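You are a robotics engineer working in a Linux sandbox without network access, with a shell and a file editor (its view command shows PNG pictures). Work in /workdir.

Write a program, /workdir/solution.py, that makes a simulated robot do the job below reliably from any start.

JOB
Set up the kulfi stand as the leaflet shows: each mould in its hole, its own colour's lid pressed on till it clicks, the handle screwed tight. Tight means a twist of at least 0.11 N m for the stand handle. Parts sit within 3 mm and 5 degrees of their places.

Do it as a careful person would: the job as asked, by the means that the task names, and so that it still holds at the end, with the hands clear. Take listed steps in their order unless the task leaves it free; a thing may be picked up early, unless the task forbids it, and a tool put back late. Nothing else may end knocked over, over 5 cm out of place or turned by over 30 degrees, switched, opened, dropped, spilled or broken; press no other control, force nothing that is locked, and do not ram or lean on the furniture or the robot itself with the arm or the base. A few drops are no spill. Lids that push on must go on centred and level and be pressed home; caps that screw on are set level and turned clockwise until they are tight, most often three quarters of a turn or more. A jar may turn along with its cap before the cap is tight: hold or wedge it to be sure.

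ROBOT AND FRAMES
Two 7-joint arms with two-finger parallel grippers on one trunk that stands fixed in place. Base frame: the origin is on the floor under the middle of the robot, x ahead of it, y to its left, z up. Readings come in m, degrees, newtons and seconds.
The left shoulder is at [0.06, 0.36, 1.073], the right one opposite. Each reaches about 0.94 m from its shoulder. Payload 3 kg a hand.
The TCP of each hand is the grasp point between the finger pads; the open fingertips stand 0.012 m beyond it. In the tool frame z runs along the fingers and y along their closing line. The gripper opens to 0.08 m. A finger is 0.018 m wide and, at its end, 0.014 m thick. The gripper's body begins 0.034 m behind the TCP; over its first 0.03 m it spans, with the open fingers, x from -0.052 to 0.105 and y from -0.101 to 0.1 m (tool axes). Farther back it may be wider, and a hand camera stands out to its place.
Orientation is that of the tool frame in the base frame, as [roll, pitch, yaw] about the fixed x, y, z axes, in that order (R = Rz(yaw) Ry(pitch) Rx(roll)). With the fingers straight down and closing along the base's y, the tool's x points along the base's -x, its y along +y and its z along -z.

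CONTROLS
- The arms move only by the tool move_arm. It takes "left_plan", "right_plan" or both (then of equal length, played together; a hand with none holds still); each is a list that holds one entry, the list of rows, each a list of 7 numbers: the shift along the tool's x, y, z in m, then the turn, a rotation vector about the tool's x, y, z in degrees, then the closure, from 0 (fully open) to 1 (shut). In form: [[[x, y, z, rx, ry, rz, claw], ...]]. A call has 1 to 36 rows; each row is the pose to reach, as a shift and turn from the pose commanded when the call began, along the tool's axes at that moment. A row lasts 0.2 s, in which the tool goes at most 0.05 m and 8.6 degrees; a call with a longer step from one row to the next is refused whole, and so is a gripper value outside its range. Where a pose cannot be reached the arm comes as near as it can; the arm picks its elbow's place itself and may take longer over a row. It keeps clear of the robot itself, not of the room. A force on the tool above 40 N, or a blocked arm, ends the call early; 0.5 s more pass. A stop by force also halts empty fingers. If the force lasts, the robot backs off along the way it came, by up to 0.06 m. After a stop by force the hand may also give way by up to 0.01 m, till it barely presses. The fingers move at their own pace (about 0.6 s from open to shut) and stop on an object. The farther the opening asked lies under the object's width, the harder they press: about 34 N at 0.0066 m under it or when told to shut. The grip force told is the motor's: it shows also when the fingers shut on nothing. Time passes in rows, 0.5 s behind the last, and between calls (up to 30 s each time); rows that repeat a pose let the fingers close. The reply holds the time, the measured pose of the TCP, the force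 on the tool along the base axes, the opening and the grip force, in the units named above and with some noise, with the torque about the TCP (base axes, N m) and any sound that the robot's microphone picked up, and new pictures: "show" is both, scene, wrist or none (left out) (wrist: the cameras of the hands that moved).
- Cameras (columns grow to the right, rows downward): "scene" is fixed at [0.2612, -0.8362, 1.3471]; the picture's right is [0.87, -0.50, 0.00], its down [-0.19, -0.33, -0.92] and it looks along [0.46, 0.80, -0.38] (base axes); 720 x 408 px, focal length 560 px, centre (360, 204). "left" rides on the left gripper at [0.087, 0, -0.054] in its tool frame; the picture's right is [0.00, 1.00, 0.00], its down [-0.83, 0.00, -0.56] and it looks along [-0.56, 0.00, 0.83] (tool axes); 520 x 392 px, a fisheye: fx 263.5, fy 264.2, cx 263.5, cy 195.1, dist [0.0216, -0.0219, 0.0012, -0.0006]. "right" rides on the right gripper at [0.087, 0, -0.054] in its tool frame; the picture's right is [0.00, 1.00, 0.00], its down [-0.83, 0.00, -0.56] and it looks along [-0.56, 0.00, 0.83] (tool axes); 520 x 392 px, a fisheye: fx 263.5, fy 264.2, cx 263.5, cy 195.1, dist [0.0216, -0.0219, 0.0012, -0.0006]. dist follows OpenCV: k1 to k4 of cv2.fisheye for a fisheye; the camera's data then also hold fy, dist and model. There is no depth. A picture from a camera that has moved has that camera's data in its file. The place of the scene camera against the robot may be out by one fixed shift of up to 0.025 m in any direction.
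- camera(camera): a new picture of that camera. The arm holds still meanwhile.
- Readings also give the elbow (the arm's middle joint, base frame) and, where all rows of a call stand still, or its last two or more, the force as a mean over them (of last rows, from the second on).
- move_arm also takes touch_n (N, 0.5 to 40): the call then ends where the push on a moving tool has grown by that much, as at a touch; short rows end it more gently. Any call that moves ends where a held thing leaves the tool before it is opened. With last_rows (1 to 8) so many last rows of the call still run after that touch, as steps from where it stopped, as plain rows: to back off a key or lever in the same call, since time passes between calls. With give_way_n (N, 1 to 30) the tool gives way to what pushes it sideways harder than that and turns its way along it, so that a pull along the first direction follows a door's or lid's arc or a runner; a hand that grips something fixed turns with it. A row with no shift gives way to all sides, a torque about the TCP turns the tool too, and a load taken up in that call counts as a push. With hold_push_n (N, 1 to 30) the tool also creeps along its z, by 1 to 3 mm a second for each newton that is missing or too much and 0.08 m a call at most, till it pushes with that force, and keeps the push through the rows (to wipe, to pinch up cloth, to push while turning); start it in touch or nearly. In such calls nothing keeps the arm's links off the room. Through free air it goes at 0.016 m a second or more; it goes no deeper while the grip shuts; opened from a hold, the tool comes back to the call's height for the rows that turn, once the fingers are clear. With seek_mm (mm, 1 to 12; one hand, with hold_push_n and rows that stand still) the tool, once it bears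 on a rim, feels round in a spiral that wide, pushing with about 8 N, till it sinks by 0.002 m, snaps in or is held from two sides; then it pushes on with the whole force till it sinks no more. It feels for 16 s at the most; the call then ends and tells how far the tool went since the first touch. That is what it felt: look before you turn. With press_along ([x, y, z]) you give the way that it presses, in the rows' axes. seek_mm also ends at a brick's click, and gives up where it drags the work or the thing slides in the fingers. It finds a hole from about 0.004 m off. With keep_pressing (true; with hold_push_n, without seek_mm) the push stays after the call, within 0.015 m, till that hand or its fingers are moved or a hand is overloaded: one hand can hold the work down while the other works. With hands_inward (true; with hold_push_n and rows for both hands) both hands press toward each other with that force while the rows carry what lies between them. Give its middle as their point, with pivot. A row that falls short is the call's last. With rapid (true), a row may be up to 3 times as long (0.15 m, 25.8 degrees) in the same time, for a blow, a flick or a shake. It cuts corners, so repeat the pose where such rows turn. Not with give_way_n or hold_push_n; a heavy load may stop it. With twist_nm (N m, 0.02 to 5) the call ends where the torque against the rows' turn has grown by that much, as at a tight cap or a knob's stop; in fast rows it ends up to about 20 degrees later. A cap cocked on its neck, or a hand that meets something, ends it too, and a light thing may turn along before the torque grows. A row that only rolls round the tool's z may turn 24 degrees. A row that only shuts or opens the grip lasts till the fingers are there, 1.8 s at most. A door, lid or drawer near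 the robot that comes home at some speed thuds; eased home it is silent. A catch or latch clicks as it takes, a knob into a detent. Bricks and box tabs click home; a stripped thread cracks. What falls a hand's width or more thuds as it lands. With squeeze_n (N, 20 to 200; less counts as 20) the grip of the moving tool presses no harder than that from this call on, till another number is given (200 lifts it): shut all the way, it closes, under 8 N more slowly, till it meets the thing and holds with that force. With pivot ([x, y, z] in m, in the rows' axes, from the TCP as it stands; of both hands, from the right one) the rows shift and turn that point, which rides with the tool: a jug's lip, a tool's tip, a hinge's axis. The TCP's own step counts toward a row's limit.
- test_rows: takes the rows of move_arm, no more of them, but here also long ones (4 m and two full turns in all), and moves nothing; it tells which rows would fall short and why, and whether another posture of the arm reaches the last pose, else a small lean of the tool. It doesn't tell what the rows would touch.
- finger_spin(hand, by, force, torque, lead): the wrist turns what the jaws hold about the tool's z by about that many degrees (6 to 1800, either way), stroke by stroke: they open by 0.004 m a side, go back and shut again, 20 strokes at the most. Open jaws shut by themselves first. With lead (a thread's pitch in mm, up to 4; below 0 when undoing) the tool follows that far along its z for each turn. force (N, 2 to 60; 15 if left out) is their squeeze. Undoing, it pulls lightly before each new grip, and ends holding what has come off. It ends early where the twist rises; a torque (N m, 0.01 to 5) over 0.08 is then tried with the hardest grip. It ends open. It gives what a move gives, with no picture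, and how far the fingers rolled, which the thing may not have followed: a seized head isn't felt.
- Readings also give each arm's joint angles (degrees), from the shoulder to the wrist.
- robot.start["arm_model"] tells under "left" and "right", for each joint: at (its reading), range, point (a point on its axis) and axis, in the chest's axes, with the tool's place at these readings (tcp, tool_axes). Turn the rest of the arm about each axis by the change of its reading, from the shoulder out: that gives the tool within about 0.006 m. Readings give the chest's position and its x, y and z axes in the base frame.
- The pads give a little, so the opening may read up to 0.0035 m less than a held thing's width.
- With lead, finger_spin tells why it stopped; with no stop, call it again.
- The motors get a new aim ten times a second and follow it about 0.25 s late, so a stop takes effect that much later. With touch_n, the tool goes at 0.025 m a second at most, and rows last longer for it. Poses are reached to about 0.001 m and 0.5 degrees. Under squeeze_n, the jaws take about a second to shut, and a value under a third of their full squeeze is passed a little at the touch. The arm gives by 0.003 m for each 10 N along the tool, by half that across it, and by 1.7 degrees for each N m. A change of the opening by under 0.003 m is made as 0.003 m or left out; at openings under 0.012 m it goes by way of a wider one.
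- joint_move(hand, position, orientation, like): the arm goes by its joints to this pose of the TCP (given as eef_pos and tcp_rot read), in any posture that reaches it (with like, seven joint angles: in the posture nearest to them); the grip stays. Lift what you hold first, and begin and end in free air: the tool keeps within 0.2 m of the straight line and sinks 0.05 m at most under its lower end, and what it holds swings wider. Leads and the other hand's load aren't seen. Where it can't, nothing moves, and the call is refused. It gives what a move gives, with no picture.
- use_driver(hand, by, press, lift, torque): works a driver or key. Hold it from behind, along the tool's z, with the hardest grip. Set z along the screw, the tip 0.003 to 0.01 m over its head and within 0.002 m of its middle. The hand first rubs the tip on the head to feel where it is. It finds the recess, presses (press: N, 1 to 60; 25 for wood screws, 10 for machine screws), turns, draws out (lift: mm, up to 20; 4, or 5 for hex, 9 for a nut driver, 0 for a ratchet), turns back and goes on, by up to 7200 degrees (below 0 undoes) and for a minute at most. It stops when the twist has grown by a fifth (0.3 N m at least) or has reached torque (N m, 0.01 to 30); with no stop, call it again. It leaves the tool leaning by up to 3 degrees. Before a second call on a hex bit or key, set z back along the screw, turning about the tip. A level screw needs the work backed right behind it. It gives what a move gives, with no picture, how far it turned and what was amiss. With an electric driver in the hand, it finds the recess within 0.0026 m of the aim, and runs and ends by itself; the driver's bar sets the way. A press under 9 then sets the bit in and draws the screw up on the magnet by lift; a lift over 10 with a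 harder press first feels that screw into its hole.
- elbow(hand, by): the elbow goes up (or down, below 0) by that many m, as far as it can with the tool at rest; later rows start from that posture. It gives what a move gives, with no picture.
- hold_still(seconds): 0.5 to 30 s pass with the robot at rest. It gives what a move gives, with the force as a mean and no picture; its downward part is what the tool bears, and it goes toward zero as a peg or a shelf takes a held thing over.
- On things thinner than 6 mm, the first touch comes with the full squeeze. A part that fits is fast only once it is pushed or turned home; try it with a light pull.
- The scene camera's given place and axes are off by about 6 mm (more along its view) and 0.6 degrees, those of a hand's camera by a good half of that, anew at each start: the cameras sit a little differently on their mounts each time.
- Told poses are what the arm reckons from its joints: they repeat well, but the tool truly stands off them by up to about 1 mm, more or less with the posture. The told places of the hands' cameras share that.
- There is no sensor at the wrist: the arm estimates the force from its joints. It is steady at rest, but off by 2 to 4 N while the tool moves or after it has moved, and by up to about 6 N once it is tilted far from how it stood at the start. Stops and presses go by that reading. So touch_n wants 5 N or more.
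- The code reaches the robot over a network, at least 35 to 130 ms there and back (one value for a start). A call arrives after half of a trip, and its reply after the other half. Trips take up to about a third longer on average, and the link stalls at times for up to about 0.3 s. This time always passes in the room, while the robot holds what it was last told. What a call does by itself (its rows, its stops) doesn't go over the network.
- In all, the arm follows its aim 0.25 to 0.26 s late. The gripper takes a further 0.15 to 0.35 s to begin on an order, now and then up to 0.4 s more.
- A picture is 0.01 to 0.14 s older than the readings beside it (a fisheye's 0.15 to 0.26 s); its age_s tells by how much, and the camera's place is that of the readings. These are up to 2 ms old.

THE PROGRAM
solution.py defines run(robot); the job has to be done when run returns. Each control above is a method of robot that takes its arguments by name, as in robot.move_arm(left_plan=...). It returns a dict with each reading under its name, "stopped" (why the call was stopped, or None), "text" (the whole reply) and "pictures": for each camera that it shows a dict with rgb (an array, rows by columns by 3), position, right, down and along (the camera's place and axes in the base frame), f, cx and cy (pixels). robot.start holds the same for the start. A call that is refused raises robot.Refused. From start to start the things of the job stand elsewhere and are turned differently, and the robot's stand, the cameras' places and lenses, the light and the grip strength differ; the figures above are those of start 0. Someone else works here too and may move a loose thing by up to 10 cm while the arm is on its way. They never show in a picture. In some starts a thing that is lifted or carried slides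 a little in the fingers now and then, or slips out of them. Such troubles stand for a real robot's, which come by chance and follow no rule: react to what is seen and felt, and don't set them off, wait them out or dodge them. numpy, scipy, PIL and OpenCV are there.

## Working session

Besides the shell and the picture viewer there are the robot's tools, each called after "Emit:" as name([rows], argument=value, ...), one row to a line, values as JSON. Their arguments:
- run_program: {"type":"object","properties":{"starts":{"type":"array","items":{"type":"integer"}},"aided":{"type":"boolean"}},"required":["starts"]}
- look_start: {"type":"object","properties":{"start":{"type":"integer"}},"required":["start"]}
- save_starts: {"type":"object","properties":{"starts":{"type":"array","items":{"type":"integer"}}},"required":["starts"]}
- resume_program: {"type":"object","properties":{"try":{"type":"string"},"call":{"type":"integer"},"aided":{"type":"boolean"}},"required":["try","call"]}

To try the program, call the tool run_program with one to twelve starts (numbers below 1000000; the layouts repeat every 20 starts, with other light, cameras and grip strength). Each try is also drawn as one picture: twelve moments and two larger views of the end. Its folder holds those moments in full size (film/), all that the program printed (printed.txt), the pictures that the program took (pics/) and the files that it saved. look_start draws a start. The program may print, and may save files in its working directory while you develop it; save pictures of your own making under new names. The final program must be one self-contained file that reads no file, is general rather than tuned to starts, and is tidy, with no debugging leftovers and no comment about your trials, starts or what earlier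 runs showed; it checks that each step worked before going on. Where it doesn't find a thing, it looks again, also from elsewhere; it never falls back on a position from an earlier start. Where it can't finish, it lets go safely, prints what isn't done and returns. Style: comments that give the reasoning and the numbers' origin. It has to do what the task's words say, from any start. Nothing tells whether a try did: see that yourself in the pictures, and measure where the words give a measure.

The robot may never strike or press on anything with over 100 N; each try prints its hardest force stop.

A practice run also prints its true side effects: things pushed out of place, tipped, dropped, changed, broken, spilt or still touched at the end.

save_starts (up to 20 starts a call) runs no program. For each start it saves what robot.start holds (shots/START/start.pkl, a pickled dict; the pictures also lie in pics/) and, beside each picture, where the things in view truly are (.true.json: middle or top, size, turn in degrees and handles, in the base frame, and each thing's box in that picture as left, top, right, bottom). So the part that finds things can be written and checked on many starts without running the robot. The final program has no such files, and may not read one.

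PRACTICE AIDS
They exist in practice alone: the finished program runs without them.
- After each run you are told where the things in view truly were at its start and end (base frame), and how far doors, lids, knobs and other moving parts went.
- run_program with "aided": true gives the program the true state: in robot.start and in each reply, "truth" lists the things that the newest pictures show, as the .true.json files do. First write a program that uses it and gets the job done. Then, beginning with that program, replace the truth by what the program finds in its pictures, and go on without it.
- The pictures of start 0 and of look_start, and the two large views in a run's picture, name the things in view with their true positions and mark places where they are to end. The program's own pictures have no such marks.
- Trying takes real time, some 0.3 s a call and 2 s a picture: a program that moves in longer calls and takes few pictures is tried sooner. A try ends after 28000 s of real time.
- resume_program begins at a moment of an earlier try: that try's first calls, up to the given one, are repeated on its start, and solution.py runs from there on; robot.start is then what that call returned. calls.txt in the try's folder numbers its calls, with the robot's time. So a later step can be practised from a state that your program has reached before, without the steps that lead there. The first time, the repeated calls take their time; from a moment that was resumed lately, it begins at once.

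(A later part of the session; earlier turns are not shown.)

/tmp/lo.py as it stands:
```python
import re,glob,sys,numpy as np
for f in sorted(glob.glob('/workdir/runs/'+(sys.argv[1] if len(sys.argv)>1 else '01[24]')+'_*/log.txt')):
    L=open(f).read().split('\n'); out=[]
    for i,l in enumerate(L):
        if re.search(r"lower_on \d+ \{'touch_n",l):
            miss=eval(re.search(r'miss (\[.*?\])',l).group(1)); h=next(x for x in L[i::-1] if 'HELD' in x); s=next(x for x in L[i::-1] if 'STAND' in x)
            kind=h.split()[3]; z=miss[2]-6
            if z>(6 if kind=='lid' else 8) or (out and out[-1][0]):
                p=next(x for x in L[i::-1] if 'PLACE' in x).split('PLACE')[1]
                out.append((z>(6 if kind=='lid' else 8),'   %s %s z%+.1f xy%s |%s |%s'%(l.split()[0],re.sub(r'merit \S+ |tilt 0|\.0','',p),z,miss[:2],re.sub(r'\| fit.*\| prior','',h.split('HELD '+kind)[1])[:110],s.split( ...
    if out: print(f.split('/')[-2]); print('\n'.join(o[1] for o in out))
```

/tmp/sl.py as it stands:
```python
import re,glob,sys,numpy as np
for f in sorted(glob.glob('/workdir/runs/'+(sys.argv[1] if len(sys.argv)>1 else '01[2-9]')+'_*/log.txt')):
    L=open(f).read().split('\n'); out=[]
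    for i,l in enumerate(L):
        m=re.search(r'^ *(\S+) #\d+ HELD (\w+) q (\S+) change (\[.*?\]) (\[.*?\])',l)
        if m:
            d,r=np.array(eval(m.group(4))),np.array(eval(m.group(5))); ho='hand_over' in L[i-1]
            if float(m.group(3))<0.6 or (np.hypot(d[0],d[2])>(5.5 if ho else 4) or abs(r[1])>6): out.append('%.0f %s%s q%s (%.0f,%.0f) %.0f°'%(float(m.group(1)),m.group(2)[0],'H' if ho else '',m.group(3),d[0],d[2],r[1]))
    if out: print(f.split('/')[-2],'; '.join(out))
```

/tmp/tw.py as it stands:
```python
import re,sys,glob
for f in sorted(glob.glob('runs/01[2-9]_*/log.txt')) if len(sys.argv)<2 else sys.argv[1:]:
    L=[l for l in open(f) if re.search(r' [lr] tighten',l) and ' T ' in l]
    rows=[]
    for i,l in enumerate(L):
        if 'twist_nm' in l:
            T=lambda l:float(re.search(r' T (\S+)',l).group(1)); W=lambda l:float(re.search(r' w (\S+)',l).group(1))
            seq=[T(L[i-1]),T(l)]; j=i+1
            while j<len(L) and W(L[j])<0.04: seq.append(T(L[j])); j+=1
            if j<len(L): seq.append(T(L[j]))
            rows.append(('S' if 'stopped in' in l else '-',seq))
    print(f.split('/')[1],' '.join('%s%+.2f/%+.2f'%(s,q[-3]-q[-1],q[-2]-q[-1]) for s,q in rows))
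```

Emit:
run_program(starts=[312,313,314,315,316,317,318,319,420,421,422,423])

```text
start 312: the program ran to its end; ended at 603 s after 281 calls; force stops 0; side effects: none; picture: runs/016_start312/film.png
truly, at the start (base frame, m): kulfi stand middle [0.597, -0.02, 0.907], turned -13.0 degrees; green kulfi mould middle [0.683, 0.31, 0.882], turned -88.0 degrees; orange kulfi mould middle [0.683, 0.23, 0.882], turned -88.0 degrees; pink kulfi mould middle [0.683, 0.15, 0.882], turned -88.0 degrees; green kulfi mould middle [0.682, -0.27, 0.882], turned -88.0 degrees; orange kulfi mould middle [0.682, -0.35, 0.882], turned -88.0 degrees; pink kulfi mould middle [0.682, -0.19, 0.882], turned -88.0 degrees; green mould lid middle [0.578, 0.15, 0.873], turned 180.0 degrees; orange mould lid middle [0.578, 0.31, 0.873], turned 180.0 degrees; pink mould lid middle [0.578, 0.23, 0.873], turned 180.0 degrees; green mould lid middle [0.578, -0.27, 0.873], turned 180.0 degrees; orange mould lid middle [0.578, -0.35, 0.873], turned 180.0 degrees; pink mould lid middle [0.578, -0.19, 0.873], turned 180.0 degrees; stand handle middle [0.629, -0.456, 0.902], turned -176.0 degrees; blue tray middle [0.64, 0.23, 0.866], turned -90.0 degrees; grey tray middle [0.64, -0.27, 0.866], turned -90.0 degrees
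truly, at the end (base frame, m): kulfi stand middle [0.595, -0.021, 0.907], turned -13.0 degrees; green kulfi mould middle [0.612, -0.079, 0.916], turned 130.0 degrees; orange kulfi mould middle [0.653, -0.035, 0.916], turned 175.0 degrees; pink kulfi mould middle [0.555, -0.065, 0.916], turned 130.0 degrees; green kulfi mould middle [0.577, 0.036, 0.916], turned 106.0 degrees; orange kulfi mould middle [0.536, -0.009, 0.916], turned 65.0 degrees; pink kulfi mould middle [0.636, 0.022, 0.916], turned 76.0 degrees; green mould lid middle [0.577, 0.036, 0.955], turned -134.0 degrees; orange mould lid middle [0.536, -0.009, 0.955], turned 90.0 degrees; pink mould lid middle [0.636, 0.022, 0.955], turned 150.0 degrees; green mould lid middle [0.612, -0.079, 0.955], turned -154.0 degrees; orange mould lid middle [0.653, -0.035, 0.955], turned -110.0 degrees; pink mould lid middle [0.555, -0.065, 0.955], turned 109.0 degrees; stand handle middle [0.595, -0.021, 0.98], turned -145.0 degrees; kitchen scale tare button middle [0.564, 0.425, 0.879], slid to -0.0 (shut 0.0, open 0.002); grey tray middle [0.64, -0.27, 0.866], turned -90.0 degrees
truly, parts that move: kitchen scale tare button slides from 0 (shut) to 2 (open) mm: -0 at the start, -0 to -0 on the way, -0 at the end
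603 The kulfi stand is set up.

start 313: the program ran to its end; ended at 610 s after 297 calls; force stops 0; side effects: none; picture: runs/016_start313/film.png
truly, at the start (base frame, m): kulfi stand middle [0.636, -0.032, 0.907], turned -89.0 degrees; green kulfi mould middle [0.683, 0.31, 0.882], turned -88.0 degrees; orange kulfi mould middle [0.683, 0.23, 0.882], turned -88.0 degrees; pink kulfi mould middle [0.683, 0.15, 0.882], turned -88.0 degrees; green kulfi mould middle [0.682, -0.27, 0.882], turned -88.0 degrees; orange kulfi mould middle [0.682, -0.35, 0.882], turned -88.0 degrees; pink kulfi mould middle [0.682, -0.19, 0.882], turned -88.0 degrees; green mould lid middle [0.578, 0.15, 0.873], turned 180.0 degrees; orange mould lid middle [0.578, 0.31, 0.873], turned 180.0 degrees; pink mould lid middle [0.578, 0.23, 0.873], turned 180.0 degrees; green mould lid middle [0.578, -0.27, 0.873], turned 180.0 degrees; orange mould lid middle [0.578, -0.35, 0.873], turned 180.0 degrees; pink mould lid middle [0.578, -0.19, 0.873], turned 180.0 degrees; stand handle middle [0.628, -0.478, 0.902], turned -177.0 degrees; grey tray middle [0.64, -0.27, 0.866], turned -90.0 degrees; blue tray middle [0.64, 0.23, 0.866], turned -90.0 degrees
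truly, at the end (base frame, m): kulfi stand middle [0.639, -0.029, 0.907], turned -95.0 degrees; green kulfi mould middle [0.633, -0.088, 0.916], turned 125.0 degrees; orange kulfi mould middle [0.688, -0.064, 0.916], turned 149.0 degrees; pink kulfi mould middle [0.694, -0.004, 0.916], turned 128.0 degrees; green kulfi mould middle [0.645, 0.03, 0.916], turned 83.0 degrees; orange kulfi mould middle [0.589, 0.005, 0.916], turned 47.0 degrees; pink kulfi mould middle [0.585, -0.054, 0.916], turned 59.0 degrees; green mould lid middle [0.645, 0.03, 0.955], turned 179.0 degrees; orange mould lid middle [0.589, 0.005, 0.955], turned 69.0 degrees; pink mould lid middle [0.585, -0.054, 0.955], turned 129.0 degrees; green mould lid middle [0.633, -0.088, 0.955], turned -170.0 degrees; orange mould lid middle [0.688, -0.064, 0.955], turned -135.0 degrees; pink mould lid middle [0.694, -0.004, 0.955], turned 99.0 degrees; stand handle middle [0.639, -0.029, 0.98], turned -153.0 degrees; blue tray middle [0.64, 0.23, 0.866], turned -90.0 degrees; grey tray middle [0.64, -0.27, 0.866], turned -90.0 degrees
truly, parts that move: kitchen scale tare button slides from 0 (shut) to 2 (open) mm: -0 at the start, -0 to -0 on the way, -0 at the end
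610 The kulfi stand is set up.

start 314: the program ran to its end; ended at 641 s after 300 calls; force stops 0; side effects: none; picture: runs/016_start314/film.png
truly, at the start (base frame, m): kulfi stand middle [0.645, 0.08, 0.907], turned -90.0 degrees; green kulfi mould middle [0.674, 0.399, 0.882], turned -90.0 degrees; orange kulfi mould middle [0.671, 0.319, 0.882], turned -90.0 degrees; pink kulfi mould middle [0.668, 0.24, 0.882], turned -90.0 degrees; green kulfi mould middle [0.68, -0.158, 0.882], turned -86.0 degrees; orange kulfi mould middle [0.682, -0.238, 0.882], turned -86.0 degrees; pink kulfi mould middle [0.678, -0.078, 0.882], turned -86.0 degrees; green mould lid middle [0.563, 0.244, 0.873], turned 178.0 degrees; orange mould lid middle [0.57, 0.404, 0.873], turned 178.0 degrees; pink mould lid middle [0.567, 0.324, 0.873], turned 178.0 degrees; green mould lid middle [0.575, -0.16, 0.873], turned -179.0 degrees; orange mould lid middle [0.577, -0.24, 0.873], turned -179.0 degrees; pink mould lid middle [0.573, -0.08, 0.873], turned -179.0 degrees; stand handle middle [0.665, -0.344, 0.902], turned 173.0 degrees; blue tray middle [0.629, 0.321, 0.866], turned -92.0 degrees; grey tray middle [0.637, -0.159, 0.866], turned -89.0 degrees
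truly, at the end (base frame, m): kulfi stand middle [0.647, 0.083, 0.907], turned -90.0 degrees; green kulfi mould middle [0.646, 0.023, 0.916], turned 139.0 degrees; orange kulfi mould middle [0.594, 0.113, 0.916], turned 150.0 degrees; pink kulfi mould middle [0.595, 0.052, 0.916], turned 111.0 degrees; green kulfi mould middle [0.646, 0.142, 0.916], turned 51.0 degrees; orange kulfi mould middle [0.698, 0.053, 0.916], turned 0.0 degrees; pink kulfi mould middle [0.699, 0.113, 0.916], turned 85.0 degrees; green mould lid middle [0.646, 0.142, 0.955], turned 174.0 degrees; orange mould lid middle [0.698, 0.053, 0.955], turned -128.0 degrees; pink mould lid middle [0.699, 0.113, 0.955], turned 127.0 degrees; green mould lid middle [0.646, 0.023, 0.955], turned -164.0 degrees; orange mould lid middle [0.594, 0.113, 0.955], turned -128.0 degrees; pink mould lid middle [0.595, 0.052, 0.955], turned -87.0 degrees; stand handle middle [0.647, 0.083, 0.98], turned -160.0 degrees; blue tray middle [0.629, 0.321, 0.866], turned -92.0 degrees; grey tray middle [0.637, -0.157, 0.866], turned -88.0 degrees
truly, parts that move: kitchen scale tare button slides from 0 (shut) to 2 (open) mm: -0 at the start, -0 to -0 on the way, -0 at the end
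93 Setback: the right arm was stopped: stopped in row 4 (right hand): the held thing left the tool; the commanded pose is now the measured one.
93 On the way back, the orange mould slipped out of the right hand.
641 The kulfi stand is set up.

start 315: the program ran to its end; ended at 671 s after 332 calls; force stops 0; side effects: none; picture: runs/016_start315/film.png
truly, at the start (base frame, m): kulfi stand middle [0.63, -0.02, 0.907], turned -87.0 degrees; green kulfi mould middle [0.67, 0.295, 0.882], turned -88.0 degrees; orange kulfi mould middle [0.669, 0.215, 0.882], turned -88.0 degrees; pink kulfi mould middle [0.668, 0.135, 0.882], turned -88.0 degrees; green kulfi mould middle [0.68, -0.281, 0.882], turned -87.0 degrees; orange kulfi mould middle [0.681, -0.36, 0.882], turned -87.0 degrees; pink kulfi mould middle [0.68, -0.201, 0.882], turned -87.0 degrees; green mould lid middle [0.563, 0.137, 0.873], turned 179.0 degrees; orange mould lid middle [0.566, 0.297, 0.873], turned 179.0 degrees; pink mould lid middle [0.564, 0.217, 0.873], turned 179.0 degrees; green mould lid middle [0.576, -0.281, 0.873], turned -180.0 degrees; orange mould lid middle [0.576, -0.361, 0.873], turned -180.0 degrees; pink mould lid middle [0.575, -0.201, 0.873], turned -180.0 degrees; stand handle middle [0.673, -0.481, 0.902], turned -173.0 degrees; blue tray middle [0.626, 0.216, 0.866], turned -91.0 degrees; kitchen scale tare button middle [0.564, 0.425, 0.879], slid to -0.0 (shut 0.0, open 0.002)
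truly, at the end (base frame, m): kulfi stand middle [0.631, -0.018, 0.907], turned -85.0 degrees; green kulfi mould middle [0.636, -0.077, 0.916], turned 133.0 degrees; orange kulfi mould middle [0.686, -0.044, 0.916], turned 164.0 degrees; pink kulfi mould middle [0.582, -0.052, 0.916], turned 119.0 degrees; green kulfi mould middle [0.626, 0.042, 0.916], turned 94.0 degrees; orange kulfi mould middle [0.577, 0.006, 0.916], turned 57.0 degrees; pink kulfi mould middle [0.68, 0.016, 0.916], turned 77.0 degrees; green mould lid middle [0.626, 0.042, 0.955], turned -171.0 degrees; orange mould lid middle [0.577, 0.006, 0.955], turned 76.0 degrees; pink mould lid middle [0.68, 0.016, 0.955], turned 136.0 degrees; green mould lid middle [0.636, -0.077, 0.955], turned -161.0 degrees; orange mould lid middle [0.686, -0.044, 0.955], turned -108.0 degrees; pink mould lid middle [0.582, -0.052, 0.955], turned 123.0 degrees; stand handle middle [0.631, -0.018, 0.98], turned -140.0 degrees; grey tray middle [0.638, -0.281, 0.866], turned -90.0 degrees; blue tray middle [0.627, 0.213, 0.866], turned -91.0 degrees
truly, parts that move: kitchen scale tare button slides from 0 (shut) to 2 (open) mm: -0 at the start, -0 to -0 on the way, -0 at the end
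671 The kulfi stand is set up.

start 316: the program ran to its end; ended at 608 s after 288 calls; force stops 0; side effects: none; picture: runs/016_start316/film.png
truly, at the start (base frame, m): kulfi stand middle [0.699, -0.137, 0.907], turned -93.0 degrees; green kulfi mould middle [0.727, 0.211, 0.882], turned -88.0 degrees; orange kulfi mould middle [0.726, 0.131, 0.882], turned -88.0 degrees; pink kulfi mould middle [0.725, 0.051, 0.882], turned -88.0 degrees; green kulfi mould middle [0.715, -0.376, 0.882], turned -88.0 degrees; orange kulfi mould middle [0.715, -0.456, 0.882], turned -88.0 degrees; pink kulfi mould middle [0.715, -0.296, 0.882], turned -88.0 degrees; green mould lid middle [0.62, 0.052, 0.873], turned 179.0 degrees; orange mould lid middle [0.623, 0.212, 0.873], turned 179.0 degrees; pink mould lid middle [0.622, 0.132, 0.873], turned 179.0 degrees; green mould lid middle [0.61, -0.375, 0.873], turned 180.0 degrees; orange mould lid middle [0.61, -0.455, 0.873], turned 180.0 degrees; pink mould lid middle [0.611, -0.295, 0.873], turned 180.0 degrees; stand handle middle [0.693, -0.565, 0.902], turned -167.0 degrees; blue tray middle [0.684, 0.131, 0.866], turned -91.0 degrees; kitchen scale tare button middle [0.614, 0.325, 0.879], slid to -0.0 (shut 0.0, open 0.002)
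truly, at the end (base frame, m): kulfi stand middle [0.698, -0.137, 0.907], turned -111.0 degrees; green kulfi mould middle [0.676, -0.193, 0.916], turned 106.0 degrees; orange kulfi mould middle [0.735, -0.184, 0.916], turned 134.0 degrees; pink kulfi mould middle [0.756, -0.128, 0.916], turned 107.0 degrees; green kulfi mould middle [0.719, -0.081, 0.916], turned 70.0 degrees; orange kulfi mould middle [0.66, -0.09, 0.916], turned 7.0 degrees; pink kulfi mould middle [0.639, -0.145, 0.916], turned 51.0 degrees; green mould lid middle [0.719, -0.081, 0.955], turned 146.0 degrees; orange mould lid middle [0.66, -0.09, 0.955], turned 51.0 degrees; pink mould lid middle [0.639, -0.145, 0.955], turned 87.0 degrees; green mould lid middle [0.676, -0.193, 0.955], turned 157.0 degrees; orange mould lid middle [0.735, -0.184, 0.955], turned -147.0 degrees; pink mould lid middle [0.756, -0.128, 0.955], turned 97.0 degrees; stand handle middle [0.698, -0.137, 0.98], turned -164.0 degrees; blue tray middle [0.683, 0.131, 0.866], turned -91.0 degrees; grey tray middle [0.673, -0.374, 0.866], turned -90.0 degrees
truly, parts that move: kitchen scale tare button slides from 0 (shut) to 2 (open) mm: -0 at the start, -0 to -0 on the way, -0 at the end
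608 The kulfi stand is set up.

start 317: the program ran to its end; ended at 608 s after 305 calls; force stops 0; side effects: none; picture: runs/016_start317/film.png
truly, at the start (base frame, m): kulfi stand middle [0.633, 0.074, 0.907], turned -81.0 degrees; green kulfi mould middle [0.672, 0.417, 0.882], turned -86.0 degrees; orange kulfi mould middle [0.675, 0.337, 0.882], turned -86.0 degrees; pink kulfi mould middle [0.678, 0.257, 0.882], turned -86.0 degrees; green kulfi mould middle [0.679, -0.182, 0.882], turned -86.0 degrees; orange kulfi mould middle [0.681, -0.262, 0.882], turned -86.0 degrees; pink kulfi mould middle [0.677, -0.102, 0.882], turned -86.0 degrees; green mould lid middle [0.573, 0.253, 0.873], turned -178.0 degrees; orange mould lid middle [0.568, 0.413, 0.873], turned -178.0 degrees; pink mould lid middle [0.571, 0.333, 0.873], turned -178.0 degrees; green mould lid middle [0.575, -0.184, 0.873], turned -179.0 degrees; orange mould lid middle [0.577, -0.264, 0.873], turned -179.0 degrees; pink mould lid middle [0.573, -0.104, 0.873], turned -179.0 degrees; stand handle middle [0.605, -0.361, 0.902], turned 180.0 degrees; blue tray middle [0.633, 0.335, 0.866], turned -88.0 degrees; kitchen scale tare button middle [0.564, 0.525, 0.879], slid to -0.0 (shut 0.0, open 0.002)
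truly, at the end (base frame, m): kulfi stand middle [0.63, 0.073, 0.907], turned -85.0 degrees; green kulfi mould middle [0.634, 0.013, 0.916], turned 138.0 degrees; orange kulfi mould middle [0.576, 0.098, 0.916], turned 153.0 degrees; pink kulfi mould middle [0.581, 0.038, 0.916], turned 110.0 degrees; green kulfi mould middle [0.626, 0.132, 0.916], turned 94.0 degrees; orange kulfi mould middle [0.684, 0.047, 0.916], turned 65.0 degrees; pink kulfi mould middle [0.68, 0.107, 0.916], turned 90.0 degrees; green mould lid middle [0.626, 0.132, 0.955], turned -169.0 degrees; orange mould lid middle [0.684, 0.047, 0.955], turned 77.0 degrees; pink mould lid middle [0.68, 0.107, 0.955], turned 137.0 degrees; green mould lid middle [0.634, 0.013, 0.955], turned -159.0 degrees; orange mould lid middle [0.576, 0.098, 0.955], turned -117.0 degrees; pink mould lid middle [0.581, 0.038, 0.955], turned 123.0 degrees; stand handle middle [0.63, 0.073, 0.98], turned -151.0 degrees; blue tray middle [0.633, 0.336, 0.866], turned -88.0 degrees; grey tray middle [0.637, -0.183, 0.866], turned -89.0 degrees
truly, parts that move: kitchen scale tare button slides from 0 (shut) to 2 (open) mm: -0 at the start, -0 to -0 on the way, -0 at the end
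608 The kulfi stand is set up.

start 318: the program ran to its end; ended at 624 s after 303 calls; force stops 0; side effects: none; picture: runs/016_start318/film.png
truly, at the start (base frame, m): kulfi stand middle [0.623, -0.121, 0.907], turned -88.0 degrees; green kulfi mould middle [0.675, 0.22, 0.882], turned -86.0 degrees; orange kulfi mould middle [0.678, 0.14, 0.882], turned -86.0 degrees; pink kulfi mould middle [0.68, 0.06, 0.882], turned -86.0 degrees; green kulfi mould middle [0.682, -0.37, 0.882], turned -88.0 degrees; orange kulfi mould middle [0.682, -0.45, 0.882], turned -88.0 degrees; pink kulfi mould middle [0.682, -0.29, 0.882], turned -88.0 degrees; green mould lid middle [0.576, 0.056, 0.873], turned -178.0 degrees; orange mould lid middle [0.571, 0.216, 0.873], turned -178.0 degrees; pink mould lid middle [0.573, 0.136, 0.873], turned -178.0 degrees; green mould lid middle [0.578, -0.37, 0.873], turned 180.0 degrees; orange mould lid middle [0.578, -0.45, 0.873], turned 180.0 degrees; pink mould lid middle [0.578, -0.29, 0.873], turned -180.0 degrees; stand handle middle [0.627, -0.572, 0.902], turned -153.0 degrees; blue tray middle [0.635, 0.138, 0.866], turned -88.0 degrees; kitchen scale tare button middle [0.564, 0.325, 0.879], slid to -0.0 (shut 0.0, open 0.002)
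truly, at the end (base frame, m): kulfi stand middle [0.625, -0.12, 0.907], turned -92.0 degrees; green kulfi mould middle [0.622, -0.18, 0.916], turned 123.0 degrees; orange kulfi mould middle [0.676, -0.152, 0.916], turned 151.0 degrees; pink kulfi mould middle [0.678, -0.092, 0.916], turned 127.0 degrees; green kulfi mould middle [0.628, -0.06, 0.916], turned 86.0 degrees; orange kulfi mould middle [0.574, -0.088, 0.916], turned 52.0 degrees; pink kulfi mould middle [0.572, -0.148, 0.916], turned 54.0 degrees; green mould lid middle [0.628, -0.06, 0.955], turned -166.0 degrees; orange mould lid middle [0.574, -0.088, 0.955], turned 73.0 degrees; pink mould lid middle [0.572, -0.148, 0.955], turned 133.0 degrees; green mould lid middle [0.622, -0.18, 0.955], turned -168.0 degrees; orange mould lid middle [0.676, -0.152, 0.955], turned -128.0 degrees; pink mould lid middle [0.678, -0.092, 0.955], turned 97.0 degrees; stand handle middle [0.625, -0.12, 0.98], turned -131.0 degrees; blue tray middle [0.635, 0.138, 0.866], turned -88.0 degrees; grey tray middle [0.64, -0.37, 0.866], turned -90.0 degrees
truly, parts that move: kitchen scale tare button slides from 0 (shut) to 2 (open) mm: -0 at the start, -0 to -0 on the way, -0 at the end
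624 The kulfi stand is set up.

start 319: the program ran to its end; ended at 594 s after 291 calls; force stops 0; side effects: none; picture: runs/016_start319/film.png
truly, at the start (base frame, m): kulfi stand middle [0.633, 0.081, 0.907], turned -85.0 degrees; green kulfi mould middle [0.667, 0.421, 0.882], turned -87.0 degrees; orange kulfi mould middle [0.668, 0.341, 0.882], turned -87.0 degrees; pink kulfi mould middle [0.669, 0.261, 0.882], turned -87.0 degrees; green kulfi mould middle [0.671, -0.181, 0.882], turned -87.0 degrees; orange kulfi mould middle [0.671, -0.261, 0.882], turned -87.0 degrees; pink kulfi mould middle [0.67, -0.101, 0.882], turned -87.0 degrees; green mould lid middle [0.565, 0.259, 0.873], turned -179.0 degrees; orange mould lid middle [0.563, 0.419, 0.873], turned -179.0 degrees; pink mould lid middle [0.564, 0.339, 0.873], turned -179.0 degrees; green mould lid middle [0.566, -0.182, 0.873], turned -180.0 degrees; orange mould lid middle [0.567, -0.262, 0.873], turned -180.0 degrees; pink mould lid middle [0.566, -0.102, 0.873], turned -180.0 degrees; stand handle middle [0.637, -0.372, 0.902], turned 171.0 degrees; grey tray middle [0.628, -0.182, 0.866], turned -90.0 degrees; blue tray middle [0.626, 0.34, 0.866], turned -89.0 degrees
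truly, at the end (base frame, m): kulfi stand middle [0.634, 0.081, 0.907], turned -92.0 degrees; green kulfi mould middle [0.631, 0.021, 0.916], turned 134.0 degrees; orange kulfi mould middle [0.583, 0.113, 0.916], turned 148.0 degrees; pink kulfi mould middle [0.581, 0.052, 0.916], turned 111.0 degrees; green kulfi mould middle [0.636, 0.141, 0.916], turned 87.0 degrees; orange kulfi mould middle [0.685, 0.049, 0.916], turned 59.0 degrees; pink kulfi mould middle [0.686, 0.11, 0.916], turned 76.0 degrees; green mould lid middle [0.636, 0.141, 0.955], turned 179.0 degrees; orange mould lid middle [0.685, 0.049, 0.955], turned -117.0 degrees; pink mould lid middle [0.686, 0.11, 0.955], turned 133.0 degrees; green mould lid middle [0.631, 0.021, 0.955], turned -167.0 degrees; orange mould lid middle [0.583, 0.113, 0.955], turned -132.0 degrees; pink mould lid middle [0.581, 0.052, 0.955], turned -83.0 degrees; stand handle middle [0.634, 0.081, 0.98], turned -158.0 degrees; blue tray middle [0.626, 0.34, 0.866], turned -89.0 degrees; grey tray middle [0.628, -0.181, 0.866], turned -90.0 degrees
truly, parts that move: kitchen scale tare button slides from 0 (shut) to 2 (open) mm: -0 at the start, -0 to -0 on the way, -0 at the end
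594 The kulfi stand is set up.

start 420: the program ran to its end; ended at 626 s after 303 calls; force stops 0; side effects: none; picture: runs/016_start420/film.png
truly, at the start (base frame, m): kulfi stand middle [0.744, -0.002, 0.907], turned -90.0 degrees; green kulfi mould middle [0.782, 0.31, 0.882], turned -88.0 degrees; orange kulfi mould middle [0.782, 0.23, 0.882], turned -88.0 degrees; pink kulfi mould middle [0.782, 0.15, 0.882], turned -88.0 degrees; green kulfi mould middle [0.772, -0.273, 0.882], turned -87.0 degrees; orange kulfi mould middle [0.773, -0.353, 0.882], turned -87.0 degrees; pink kulfi mould middle [0.772, -0.193, 0.882], turned -87.0 degrees; green mould lid middle [0.678, 0.15, 0.873], turned 180.0 degrees; orange mould lid middle [0.678, 0.31, 0.873], turned -180.0 degrees; pink mould lid middle [0.678, 0.23, 0.873], turned 180.0 degrees; green mould lid middle [0.668, -0.274, 0.873], turned -180.0 degrees; orange mould lid middle [0.668, -0.354, 0.873], turned -180.0 degrees; pink mould lid middle [0.668, -0.194, 0.873], turned -180.0 degrees; stand handle middle [0.764, -0.475, 0.902], turned -178.0 degrees; grey tray middle [0.73, -0.274, 0.866], turned -90.0 degrees; kitchen scale tare button middle [0.664, 0.425, 0.879], slid to -0.0 (shut 0.0, open 0.002)
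truly, at the end (base frame, m): kulfi stand middle [0.744, 0.0, 0.907], turned -94.0 degrees; green kulfi mould middle [0.739, -0.059, 0.916], turned 126.0 degrees; orange kulfi mould middle [0.793, -0.033, 0.916], turned 151.0 degrees; pink kulfi mould middle [0.689, -0.026, 0.916], turned 87.0 degrees; green kulfi mould middle [0.748, 0.061, 0.916], turned 91.0 degrees; orange kulfi mould middle [0.694, 0.034, 0.916], turned 50.0 degrees; pink kulfi mould middle [0.798, 0.027, 0.916], turned 84.0 degrees; green mould lid middle [0.748, 0.061, 0.955], turned -171.0 degrees; orange mould lid middle [0.694, 0.034, 0.955], turned 70.0 degrees; pink mould lid middle [0.798, 0.027, 0.955], turned 125.0 degrees; green mould lid middle [0.739, -0.059, 0.955], turned -169.0 degrees; orange mould lid middle [0.793, -0.033, 0.955], turned -127.0 degrees; pink mould lid middle [0.689, -0.026, 0.955], turned 130.0 degrees; stand handle middle [0.744, 0.0, 0.98], turned -153.0 degrees; grey tray middle [0.73, -0.274, 0.866], turned -90.0 degrees; kitchen scale tare button middle [0.664, 0.425, 0.879], slid to -0.0 (shut 0.0, open 0.002)
truly, parts that move: kitchen scale tare button slides from 0 (shut) to 2 (open) mm: -0 at the start, -0 to -0 on the way, -0 at the end
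626 The kulfi stand is set up.

start 421: the program ran to its end; ended at 596 s after 296 calls; force stops 0; side effects: none; picture: runs/016_start421/film.png
truly, at the start (base frame, m): kulfi stand middle [0.741, 0.087, 0.907], turned -82.0 degrees; green kulfi mould middle [0.783, 0.41, 0.882], turned -88.0 degrees; orange kulfi mould middle [0.783, 0.33, 0.882], turned -88.0 degrees; pink kulfi mould middle [0.783, 0.25, 0.882], turned -88.0 degrees; green kulfi mould middle [0.782, -0.17, 0.882], turned -88.0 degrees; orange kulfi mould middle [0.782, -0.25, 0.882], turned -88.0 degrees; pink kulfi mould middle [0.782, -0.09, 0.882], turned -88.0 degrees; green mould lid middle [0.678, 0.25, 0.873], turned 180.0 degrees; orange mould lid middle [0.678, 0.41, 0.873], turned 180.0 degrees; pink mould lid middle [0.678, 0.33, 0.873], turned 180.0 degrees; green mould lid middle [0.678, -0.17, 0.873], turned 180.0 degrees; orange mould lid middle [0.678, -0.25, 0.873], turned 180.0 degrees; pink mould lid middle [0.678, -0.09, 0.873], turned 180.0 degrees; stand handle middle [0.714, -0.354, 0.902], turned -153.0 degrees; grey tray middle [0.74, -0.17, 0.866], turned -90.0 degrees; blue tray middle [0.74, 0.33, 0.866], turned -90.0 degrees
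truly, at the end (base frame, m): kulfi stand middle [0.741, 0.087, 0.907], turned -85.0 degrees; green kulfi mould middle [0.745, 0.028, 0.916], turned 131.0 degrees; orange kulfi mould middle [0.688, 0.113, 0.916], turned 157.0 degrees; pink kulfi mould middle [0.692, 0.053, 0.916], turned 116.0 degrees; green kulfi mould middle [0.737, 0.147, 0.916], turned 91.0 degrees; orange kulfi mould middle [0.795, 0.061, 0.916], turned 67.0 degrees; pink kulfi mould middle [0.79, 0.121, 0.916], turned 82.0 degrees; green mould lid middle [0.737, 0.147, 0.955], turned -172.0 degrees; orange mould lid middle [0.795, 0.061, 0.955], turned 82.0 degrees; pink mould lid middle [0.79, 0.121, 0.955], turned 123.0 degrees; green mould lid middle [0.745, 0.028, 0.955], turned -158.0 degrees; orange mould lid middle [0.688, 0.113, 0.955], turned -117.0 degrees; pink mould lid middle [0.692, 0.053, 0.955], turned 127.0 degrees; stand handle middle [0.741, 0.087, 0.98], turned -121.0 degrees; grey tray middle [0.74, -0.17, 0.866], turned -90.0 degrees; kitchen scale tare button middle [0.664, 0.525, 0.879], slid to -0.0 (shut 0.0, open 0.002)
truly, parts that move: kitchen scale tare button slides from 0 (shut) to 2 (open) mm: -0 at the start, -0 to -0 on the way, -0 at the end
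596 The kulfi stand is set up.

start 422: the program ran to its end; ended at 580 s after 285 calls; force stops 0; side effects: none; picture: runs/016_start422/film.png
truly, at the start (base frame, m): kulfi stand middle [0.62, -0.008, 0.907], turned -86.0 degrees; green kulfi mould middle [0.683, 0.31, 0.882], turned -88.0 degrees; orange kulfi mould middle [0.683, 0.23, 0.882], turned -88.0 degrees; pink kulfi mould middle [0.683, 0.15, 0.882], turned -88.0 degrees; green kulfi mould middle [0.676, -0.263, 0.882], turned -89.0 degrees; orange kulfi mould middle [0.673, -0.342, 0.882], turned -89.0 degrees; pink kulfi mould middle [0.679, -0.183, 0.882], turned -89.0 degrees; green mould lid middle [0.578, 0.15, 0.873], turned 180.0 degrees; orange mould lid middle [0.578, 0.31, 0.873], turned 180.0 degrees; pink mould lid middle [0.578, 0.23, 0.873], turned 180.0 degrees; green mould lid middle [0.571, -0.259, 0.873], turned 178.0 degrees; orange mould lid middle [0.569, -0.339, 0.873], turned 178.0 degrees; pink mould lid middle [0.574, -0.179, 0.873], turned 178.0 degrees; stand handle middle [0.65, -0.441, 0.902], turned -179.0 degrees; kitchen scale tare button middle [0.564, 0.425, 0.879], slid to -0.0 (shut 0.0, open 0.002); blue tray middle [0.64, 0.23, 0.866], turned -90.0 degrees
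truly, at the end (base frame, m): kulfi stand middle [0.622, -0.006, 0.907], turned -87.0 degrees; green kulfi mould middle [0.625, -0.066, 0.916], turned 131.0 degrees; orange kulfi mould middle [0.675, -0.034, 0.916], turned 159.0 degrees; pink kulfi mould middle [0.572, -0.039, 0.916], turned 120.0 degrees; green kulfi mould middle [0.619, 0.053, 0.916], turned 96.0 degrees; orange kulfi mould middle [0.569, 0.02, 0.916], turned 54.0 degrees; pink kulfi mould middle [0.672, 0.026, 0.916], turned 107.0 degrees; green mould lid middle [0.619, 0.053, 0.955], turned -154.0 degrees; orange mould lid middle [0.569, 0.02, 0.955], turned 80.0 degrees; pink mould lid middle [0.672, 0.026, 0.955], turned 135.0 degrees; green mould lid middle [0.625, -0.066, 0.955], turned -161.0 degrees; orange mould lid middle [0.675, -0.034, 0.955], turned -139.0 degrees; pink mould lid middle [0.572, -0.039, 0.955], turned 113.0 degrees; stand handle middle [0.622, -0.006, 0.98], turned -149.0 degrees; grey tray middle [0.633, -0.261, 0.866], turned -92.0 degrees; blue tray middle [0.64, 0.23, 0.866], turned -90.0 degrees
truly, parts that move: kitchen scale tare button slides from 0 (shut) to 2 (open) mm: -0 at the start, -0 to -0 on the way, -0 at the end
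580 The kulfi stand is set up.

start 423: the program ran to its end; ended at 610 s after 291 calls; force stops 0; side effects: none; picture: runs/016_start423/film.png
truly, at the start (base frame, m): kulfi stand middle [0.682, -0.051, 0.907], turned -90.0 degrees; green kulfi mould middle [0.733, 0.26, 0.882], turned -88.0 degrees; orange kulfi mould middle [0.733, 0.18, 0.882], turned -88.0 degrees; pink kulfi mould middle [0.733, 0.1, 0.882], turned -88.0 degrees; green kulfi mould middle [0.732, -0.32, 0.882], turned -88.0 degrees; orange kulfi mould middle [0.732, -0.4, 0.882], turned -88.0 degrees; pink kulfi mould middle [0.732, -0.24, 0.882], turned -88.0 degrees; green mould lid middle [0.628, 0.1, 0.873], turned 180.0 degrees; orange mould lid middle [0.628, 0.26, 0.873], turned 180.0 degrees; pink mould lid middle [0.628, 0.18, 0.873], turned 180.0 degrees; green mould lid middle [0.628, -0.32, 0.873], turned 180.0 degrees; orange mould lid middle [0.628, -0.4, 0.873], turned 180.0 degrees; pink mould lid middle [0.628, -0.24, 0.873], turned 180.0 degrees; stand handle middle [0.685, -0.527, 0.902], turned 164.0 degrees; blue tray middle [0.69, 0.18, 0.866], turned -90.0 degrees; grey tray middle [0.69, -0.32, 0.866], turned -90.0 degrees
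truly, at the end (base frame, m): kulfi stand middle [0.687, -0.05, 0.907], turned -91.0 degrees; green kulfi mould middle [0.685, -0.11, 0.916], turned 127.0 degrees; orange kulfi mould middle [0.738, -0.081, 0.916], turned 154.0 degrees; pink kulfi mould middle [0.74, -0.022, 0.916], turned 130.0 degrees; green kulfi mould middle [0.688, 0.01, 0.916], turned 91.0 degrees; orange kulfi mould middle [0.636, -0.019, 0.916], turned 52.0 degrees; pink kulfi mould middle [0.634, -0.079, 0.916], turned 67.0 degrees; green mould lid middle [0.688, 0.01, 0.955], turned -150.0 degrees; orange mould lid middle [0.636, -0.019, 0.955], turned 88.0 degrees; pink mould lid middle [0.634, -0.079, 0.955], turned 136.0 degrees; green mould lid middle [0.685, -0.11, 0.955], turned -164.0 degrees; orange mould lid middle [0.738, -0.081, 0.955], turned -130.0 degrees; pink mould lid middle [0.74, -0.022, 0.955], turned 119.0 degrees; stand handle middle [0.687, -0.05, 0.98], turned -171.0 degrees; grey tray middle [0.69, -0.32, 0.866], turned -90.0 degrees; blue tray middle [0.69, 0.18, 0.866], turned -90.0 degrees
truly, parts that move: kitchen scale tare button slides from 0 (shut) to 2 (open) mm: -0 at the start, -0 to -0 on the way, -0 at the end
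610 The kulfi stand is set up.
```

```bash
cd /workdir; for f in runs/016_*/log.txt; do echo -n "$(grep -c 'heard.*snap' $f) "; done; echo; python3 /tmp/tw.py runs/016_*/log.txt; python3 /tmp/lo.py 016; python3 /tmp/sl.py 016; cat dev/lg.sh; sh dev/lg.sh 016_start314 78 135 230
```

```text
6 6 6 6 6 6 6 6 6 6 6 6 
016_start312 --0.05/-0.01 --0.04/+0.01 --0.04/-0.03 --0.02/-0.03 S+0.00/+0.01 -+0.02/+0.01 -+0.00/+0.00 -+0.30/+0.23
016_start313 --0.02/+0.00 S+0.02/+0.02 --0.01/+0.00 -+0.01/+0.01 -+0.00/+0.00 --0.01/+0.00 --0.02/-0.01 --0.01/+0.01 -+0.16/+0.15 S+0.48/+0.28
016_start314 --0.02/-0.03 --0.02/+0.00 S+0.01/+0.01 -+0.00/+0.00 --0.01/-0.03 -+0.00/+0.00 -+0.02/+0.02 S+0.26/+0.25
016_start315 --0.03/+0.00 S+0.00/+0.00 S+0.00/-0.01 --0.09/+0.01 S+0.01/+0.02 S+0.01/-0.01 --0.03/+0.01 --0.02/+0.00 --0.01/-0.02 S+0.00/+0.00 -+0.07/+0.04 S+0.15/+0.14 S+0.32/+0.30
016_start316 --0.09/-0.08 -+0.02/+0.02 -+0.01/+0.03 -+0.00/+0.00 --0.01/+0.00 -+0.00/-0.01 -+0.04/+0.00 -+0.19/+0.16 S+0.30/+0.23
016_start317 --0.04/-0.01 --0.02/-0.02 S+0.02/+0.02 --0.02/-0.01 S-0.01/-0.01 -+0.03/+0.02 --0.01/+0.00 -+0.00/+0.00 -+0.01/+0.01 -+0.18/+0.16 S+0.40/+0.29
016_start318 --0.03/-0.02 -+0.00/+0.00 S-0.01/+0.00 -+0.03/+0.03 -+0.00/-0.02 -+0.00/-0.01 S+0.00/+0.01 -+0.00/-0.02 S+0.16/+0.16 S+0.35/+0.24
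016_start319 S-0.01/-0.01 --0.10/-0.03 S+0.11/+0.10 --0.02/-0.01 --0.01/+0.00 --0.01/+0.00 --0.02/-0.01 -+0.17/+0.17 S+0.43/+0.25
016_start420 --0.03/-0.01 --0.02/-0.01 S+0.02/+0.02 --0.01/-0.01 --0.02/-0.02 -+0.00/+0.00 --0.02/-0.01 -+0.00/+0.01 S+0.17/+0.16 S+0.47/+0.31
016_start421 --0.05/-0.03 S-0.01/-0.01 --0.03/-0.01 --0.01/+0.00 --0.02/-0.01 --0.01/-0.02 -+0.01/-0.01 --0.02/-0.01 -+0.14/+0.12 S+0.52/+0.38
016_start422 --0.02/-0.01 --0.03/-0.02 --0.01/-0.02 --0.02/+0.00 --0.01/-0.01 -+0.02/+0.01 --0.01/-0.02 S+0.47/+0.29
016_start423 --0.04/-0.05 --0.02/-0.02 --0.02/-0.01 --0.03/-0.01 -+0.01/+0.01 -+0.00/+0.01 -+0.01/+0.03 S+0.17/+0.17 S+0.35/+0.33
016_start315
   475.8  left lid 1 [-10, -10, 0]  z+13.2 xy[0.3, -0.7] | q 0.73 change [-1.6, -1.0, 0.4] [-0.2, -1.2, 0.0]    | q 0.66 moved 1.2 
   481.7  left lid 1 [-10, -10, 0]  z+3.3 xy[0.1, 0.2] | q 0.63 change [-1.3, -0.1, 0.2] [-0.9, 3.5, 0.2]    | q 0.70 moved 0.5 
016_start318
   486.5  right handle None [25, -10, 0]  z+12.8 xy[-0.2, -0.1] | q 0.73 change [1.6, -0.1, -2.9] [-0.5, -0.2, 0.1]    | q 0.94 moved 0.3 
   492.2  right handle None [25, -10, -1]  z+6.0 xy[0.2, -0.4] | q 0.72 change [-0.2, -0.2, 0.2] [-0.0, 0.2, 0.0]    | q 0.93 moved 0.3 
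016_start422
   441.5  left lid 1 [-10, -10, 0]  z+13.5 xy[0.3, 0.5] | q 0.65 change [0.5, 0.3, -1.2] [0.5, -0.4, -0.1]    | q 0.63 moved 1.8 
   447.4  left lid 1 [-10, -10, 0]  z+3.1 xy[-0.1, -0.0] | q 0.52 change [-0.8, 0.1, -0.3] [0.8, 3.7, -0.1]   kept | q 0.67 moved 0.5 
016_start315 188 mH q0.94 (-10,-2) -0°
016_start420 187 mH q0.85 (6,1) 4°; 201 m q0.88 (-3,3) 1°; 290 m q0.56 (-2,3) -7°
016_start422 284 m q0.69 (-0,6) -0°; 443 l q0.52 (-1,-0) 4°
016_start423 56 mH q0.86 (6,-2) -0°; 304 m q0.39 (-2,2) 1°
# lg.sh run from to : condensed log lines between two sim times
awk -v a=$2 -v b=$3 '$1+0>=a && $1+0<=b' /workdir/runs/$1/log.txt | grep -v VIEW | sed -E 's/\.0([],])/\1/g; s/set_(mould|lid|handle)\///; s/ +/ /g; s/, /,/g' | cut -c1-${4:-230}
 78.3 #32 l back_out 5 [695.8,110.7,1035.3] [-179.7,9.3,160.1] w 0.0497 F [1,-1,-0.3] T -0.18 q [50,24,-33,98,16,53,-8] miss [-0.9,1,-0.1]
 78.3 #32 STAND q 0.93 moved 0.7 yaw 30.7
 78.3 #32 SEATED 0 mould True q 1.00 [-0.7,0.3,0.2]
 80.8 #33 l park 9 [574.2,389.4,1111.5] [179.8,5.4,179.9] w 0.0497 F [-0.1,-0.4,-0.5] T -0.26 q [45,-15,-45,125,-12,60,6] miss [-1,-0.6,-0.5]
 80.8 #33 PICK right mould orange merit 11.7 [11,0,0] [725.4,-237,888.5] [0.99,0.02,0.16] 
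 83.2 #34 r pick/close_in/measure_loose 9 [693.8,-235.2,959.5] [-179.9,0.3,-168.7] w 0.08 F [-0.4,0.9,-0.1] T -0.11 q [8,23,4,104,-2,53,1] miss [0.2,0.5,1]
 83.2 #34 PICK right mould orange merit 11.2 [11,0,0] [724.9,-235.6,888.6] [0.99,0.02,0.15] 
 84.6 #35 r pick 1 [693.7,-235,938.4] [179.8,-0.1,-168.7] w 0.0629 F [-0.7,-1,0.1] T -0.1 q [8,25,4,104,-2,51,1] miss [0.6,-0.8,-0.3]
 87.2 #36 r pick 10 {'touch_n': 10} [693.4,-233.9,889.2] [-179.9,0.2,-168.7] w 0.0629 F [-1.2,-0.2,0.2] T -0.03 q [8,29,3,106,-2,45,2] miss [0.3,0.3,0.5]
 89.7 #37 r pick 2 {'squeeze_n': 24} [693.4,-233.8,889.5] [-179.9,0.2,-168.7] w 0.0347 F [-0.4,-0.7,0.5] T -0.04 q [8,29,3,106,-2,45,2]
 90.9 #38 r pick 3 [693.3,-233.9,919.3] [-179.9,0.2,-168.7] w 0.0347 F [0.1,0.2,-0.3] T -0.12 q [8,26,4,105,-2,48,1] miss [0.1,0.1,0.4]
 92.6 #39 r hand_over 16 [693,-234.2,1035] [-179.7,0,-168.7] w 0.0218 F [0.6,0.4,0] T -0.08 q [8,19,4,99,-2,62,1] stopped in row 4 (right hand): the held thing left the tool; the commanded pose is now the measured one miss [87.8,-
 92.6 #39 PRINT Setback: the right arm was stopped: stopped in row 4 (right hand): the held thing left the tool; the commanded pose is now the measured one.
 93.4 #40 r recover/withdraw 1 [692.8,-234.4,1059.5] [-179.7,-0.1,-168.7] w 0.0 F [0,1.1,-0.7] T -0.19 q [8,18,4,97,-2,66,1]
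 93.4 #40 PRINT On the way back,the orange mould slipped out of the right hand.
 94.4 #41 r recover/withdraw 2 [693.2,-233.7,1109.1] [-179.7,-0.1,-168.7] w 0.0 F [0.9,1.3,-1.2] T -0.17 q [8,16,4,92,-1,73,1] miss [0.4,0.4,-0.4]
 95.8 #42 r recover/withdraw/park 3 [574.6,-230.6,1112.7] [180,5,-179.9] w 0.0 F [0,-0.2,1] T -0.13 q [9,-7,5,122,-1,60,15] miss [-0.6,-0.6,0.7]
 98.9 #43 l look_at_place 13 [696.6,51.1,1029.5] [179.7,10.2,153.9] w 0.0497 F [2.1,-0.4,0] T -0.06 q [51,28,-30,93,17,53,-10] miss [-0.9,0.5,-0.5]
 98.9 #43 STAND q 0.63 moved 1.2 yaw 31.0
 98.9 #43 SEATED 5 mould False q 0.00 [-0,0,-0.1]
 101.8 #44 l park 11 [573.9,390.4,1112.9] [-179.8,4.9,-180] w 0.0497 F [0.8,-1.1,0.3] T -0.21 q [45,-15,-46,125,-12,61,5] miss [-0.7,-0.2,0.9]
 103.0 #45 l survey 3 [575,390,1112.1] [179.7,5.1,180] w 0.0497 F [0.5,-0.5,0] T -0.14 q [45,-14,-45,125,-12,61,6] miss [0.4,-0.6,0.1]
 105.8 #46 r survey 3 [574.2,-229.4,1112.3] [-179.9,5,-180] w 0.0 F [-0.5,-0.6,0.1] T -0.13 q [9,-7,5,122,-1,60,15] miss [-0.4,0,0.3]
 105.8 #46 LOOSE [('mp',[713,238,889]),('mo',[716,319,888]),('mg',[719,399,888]),('lp',[568,325,882]),('lo',[571,404,881]),('lg',[564,245,881]),('mo',[735,-182,889]),('mg',[723,-143,889]),('lp',[573,-78,882]),('lo',[578,-238,882])
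 105.8 #46 PICK right mould orange merit 3.7 [47,-20,-15] [735.1,-181.7,888.5] [0.65,0.75,0.16] 
 109.8 #47 r pick/close_in/measure_loose 7 [683.7,-210.5,1059.9] [-165.1,19.6,-133] w 0.08 F [1,-0.8,0.3] T -0.02 q [9,7,5,120,-6,29,-27] miss [-0,0.8,-0.1]
 114.8 #48 r pick/close_in/measure_loose 5 {'touch_n': 10} [695.8,-259.7,973.6] [-165.1,19.6,-133.2] w 0.08 F [-0.6,0.5,0.2] T -0.06 q [5,15,4,123,-3,17,-33] miss [0.5,0.2,-0]
 117.9 #49 r pick/close_in/measure_loose 4 {'touch_n': 10} [683.9,-210.9,953.5] [-165.5,19.9,-133.3] w 0.08 F [0.2,-0.4,0.3] T -0.02 q [11,17,2,124,-8,15,-24] miss [0.2,0.4,-0.1]
 117.9 #49 PICK right mould orange merit 7.1 [47,-20,-15] [731.3,-183.3,891.5] [0.64,0.75,0.17] 
 119.3 #50 r pick 1 [687.9,-212.1,937.5] [-165.6,19.8,-132.9] w 0.059 F [0.4,-1,0.9] T 0.05 q [10,19,2,123,-8,13,-25] miss [-0.5,-0.3,-0.4]
 122.0 #51 r pick 10 {'touch_n': 10} [708.5,-208.4,895.4] [-165.9,19.7,-132.8] w 0.0592 F [-4.7,-0.9,4.6] T 0.17 q [10,27,2,119,-8,11,-25] miss [-0.2,0.1,3.1]
 124.0 #52 r pick 2 {'squeeze_n': 24} [708.9,-208.2,892.8] [-165.5,19.8,-133] w 0.0337 F [0,0.4,-0.2] T 0.02 q [12,27,1,119,-9,10,-24]
 125.0 #53 r pick 2 [696.9,-210.6,920.5] [-165.5,19.7,-133] w 0.0337 F [1.2,-1.3,-0.2] T -0.05 q [11,22,2,122,-9,12,-24] miss [0.4,0,-2.3]
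 128.6 #54 r hand_over 13 [604.3,77.1,1064.6] [-179.5,64,-89.8] w 0.0337 F [-0.9,-0.2,0.1] T 0.13 q [-2,22,36,108,73,42,-114] miss [-0.3,1.7,-3.1]
 132.6 #55 l hand_over 17 [604.1,129.4,1124.2] [-179.7,45.9,90.3] w 0.0636 F [0.1,-1.2,0] T -0.19 q [109,-32,-86,120,16,47,-81] miss [-0.2,-0.1,0.1]
 133.8 #56 r hand_over 3 [604.3,76.5,1064.3] [-179.5,63.9,-89.9] w 0.0337 F [0.6,0.1,-0.7] T 0.26 q [-2,22,36,108,73,42,-114] miss [0,-0.6,-0.3]
 133.8 #56 HELD mould q 0.92 change [-1.1,0.4,-0.8] [-0.4,-2.7,-2.2] | fit | prior 
```

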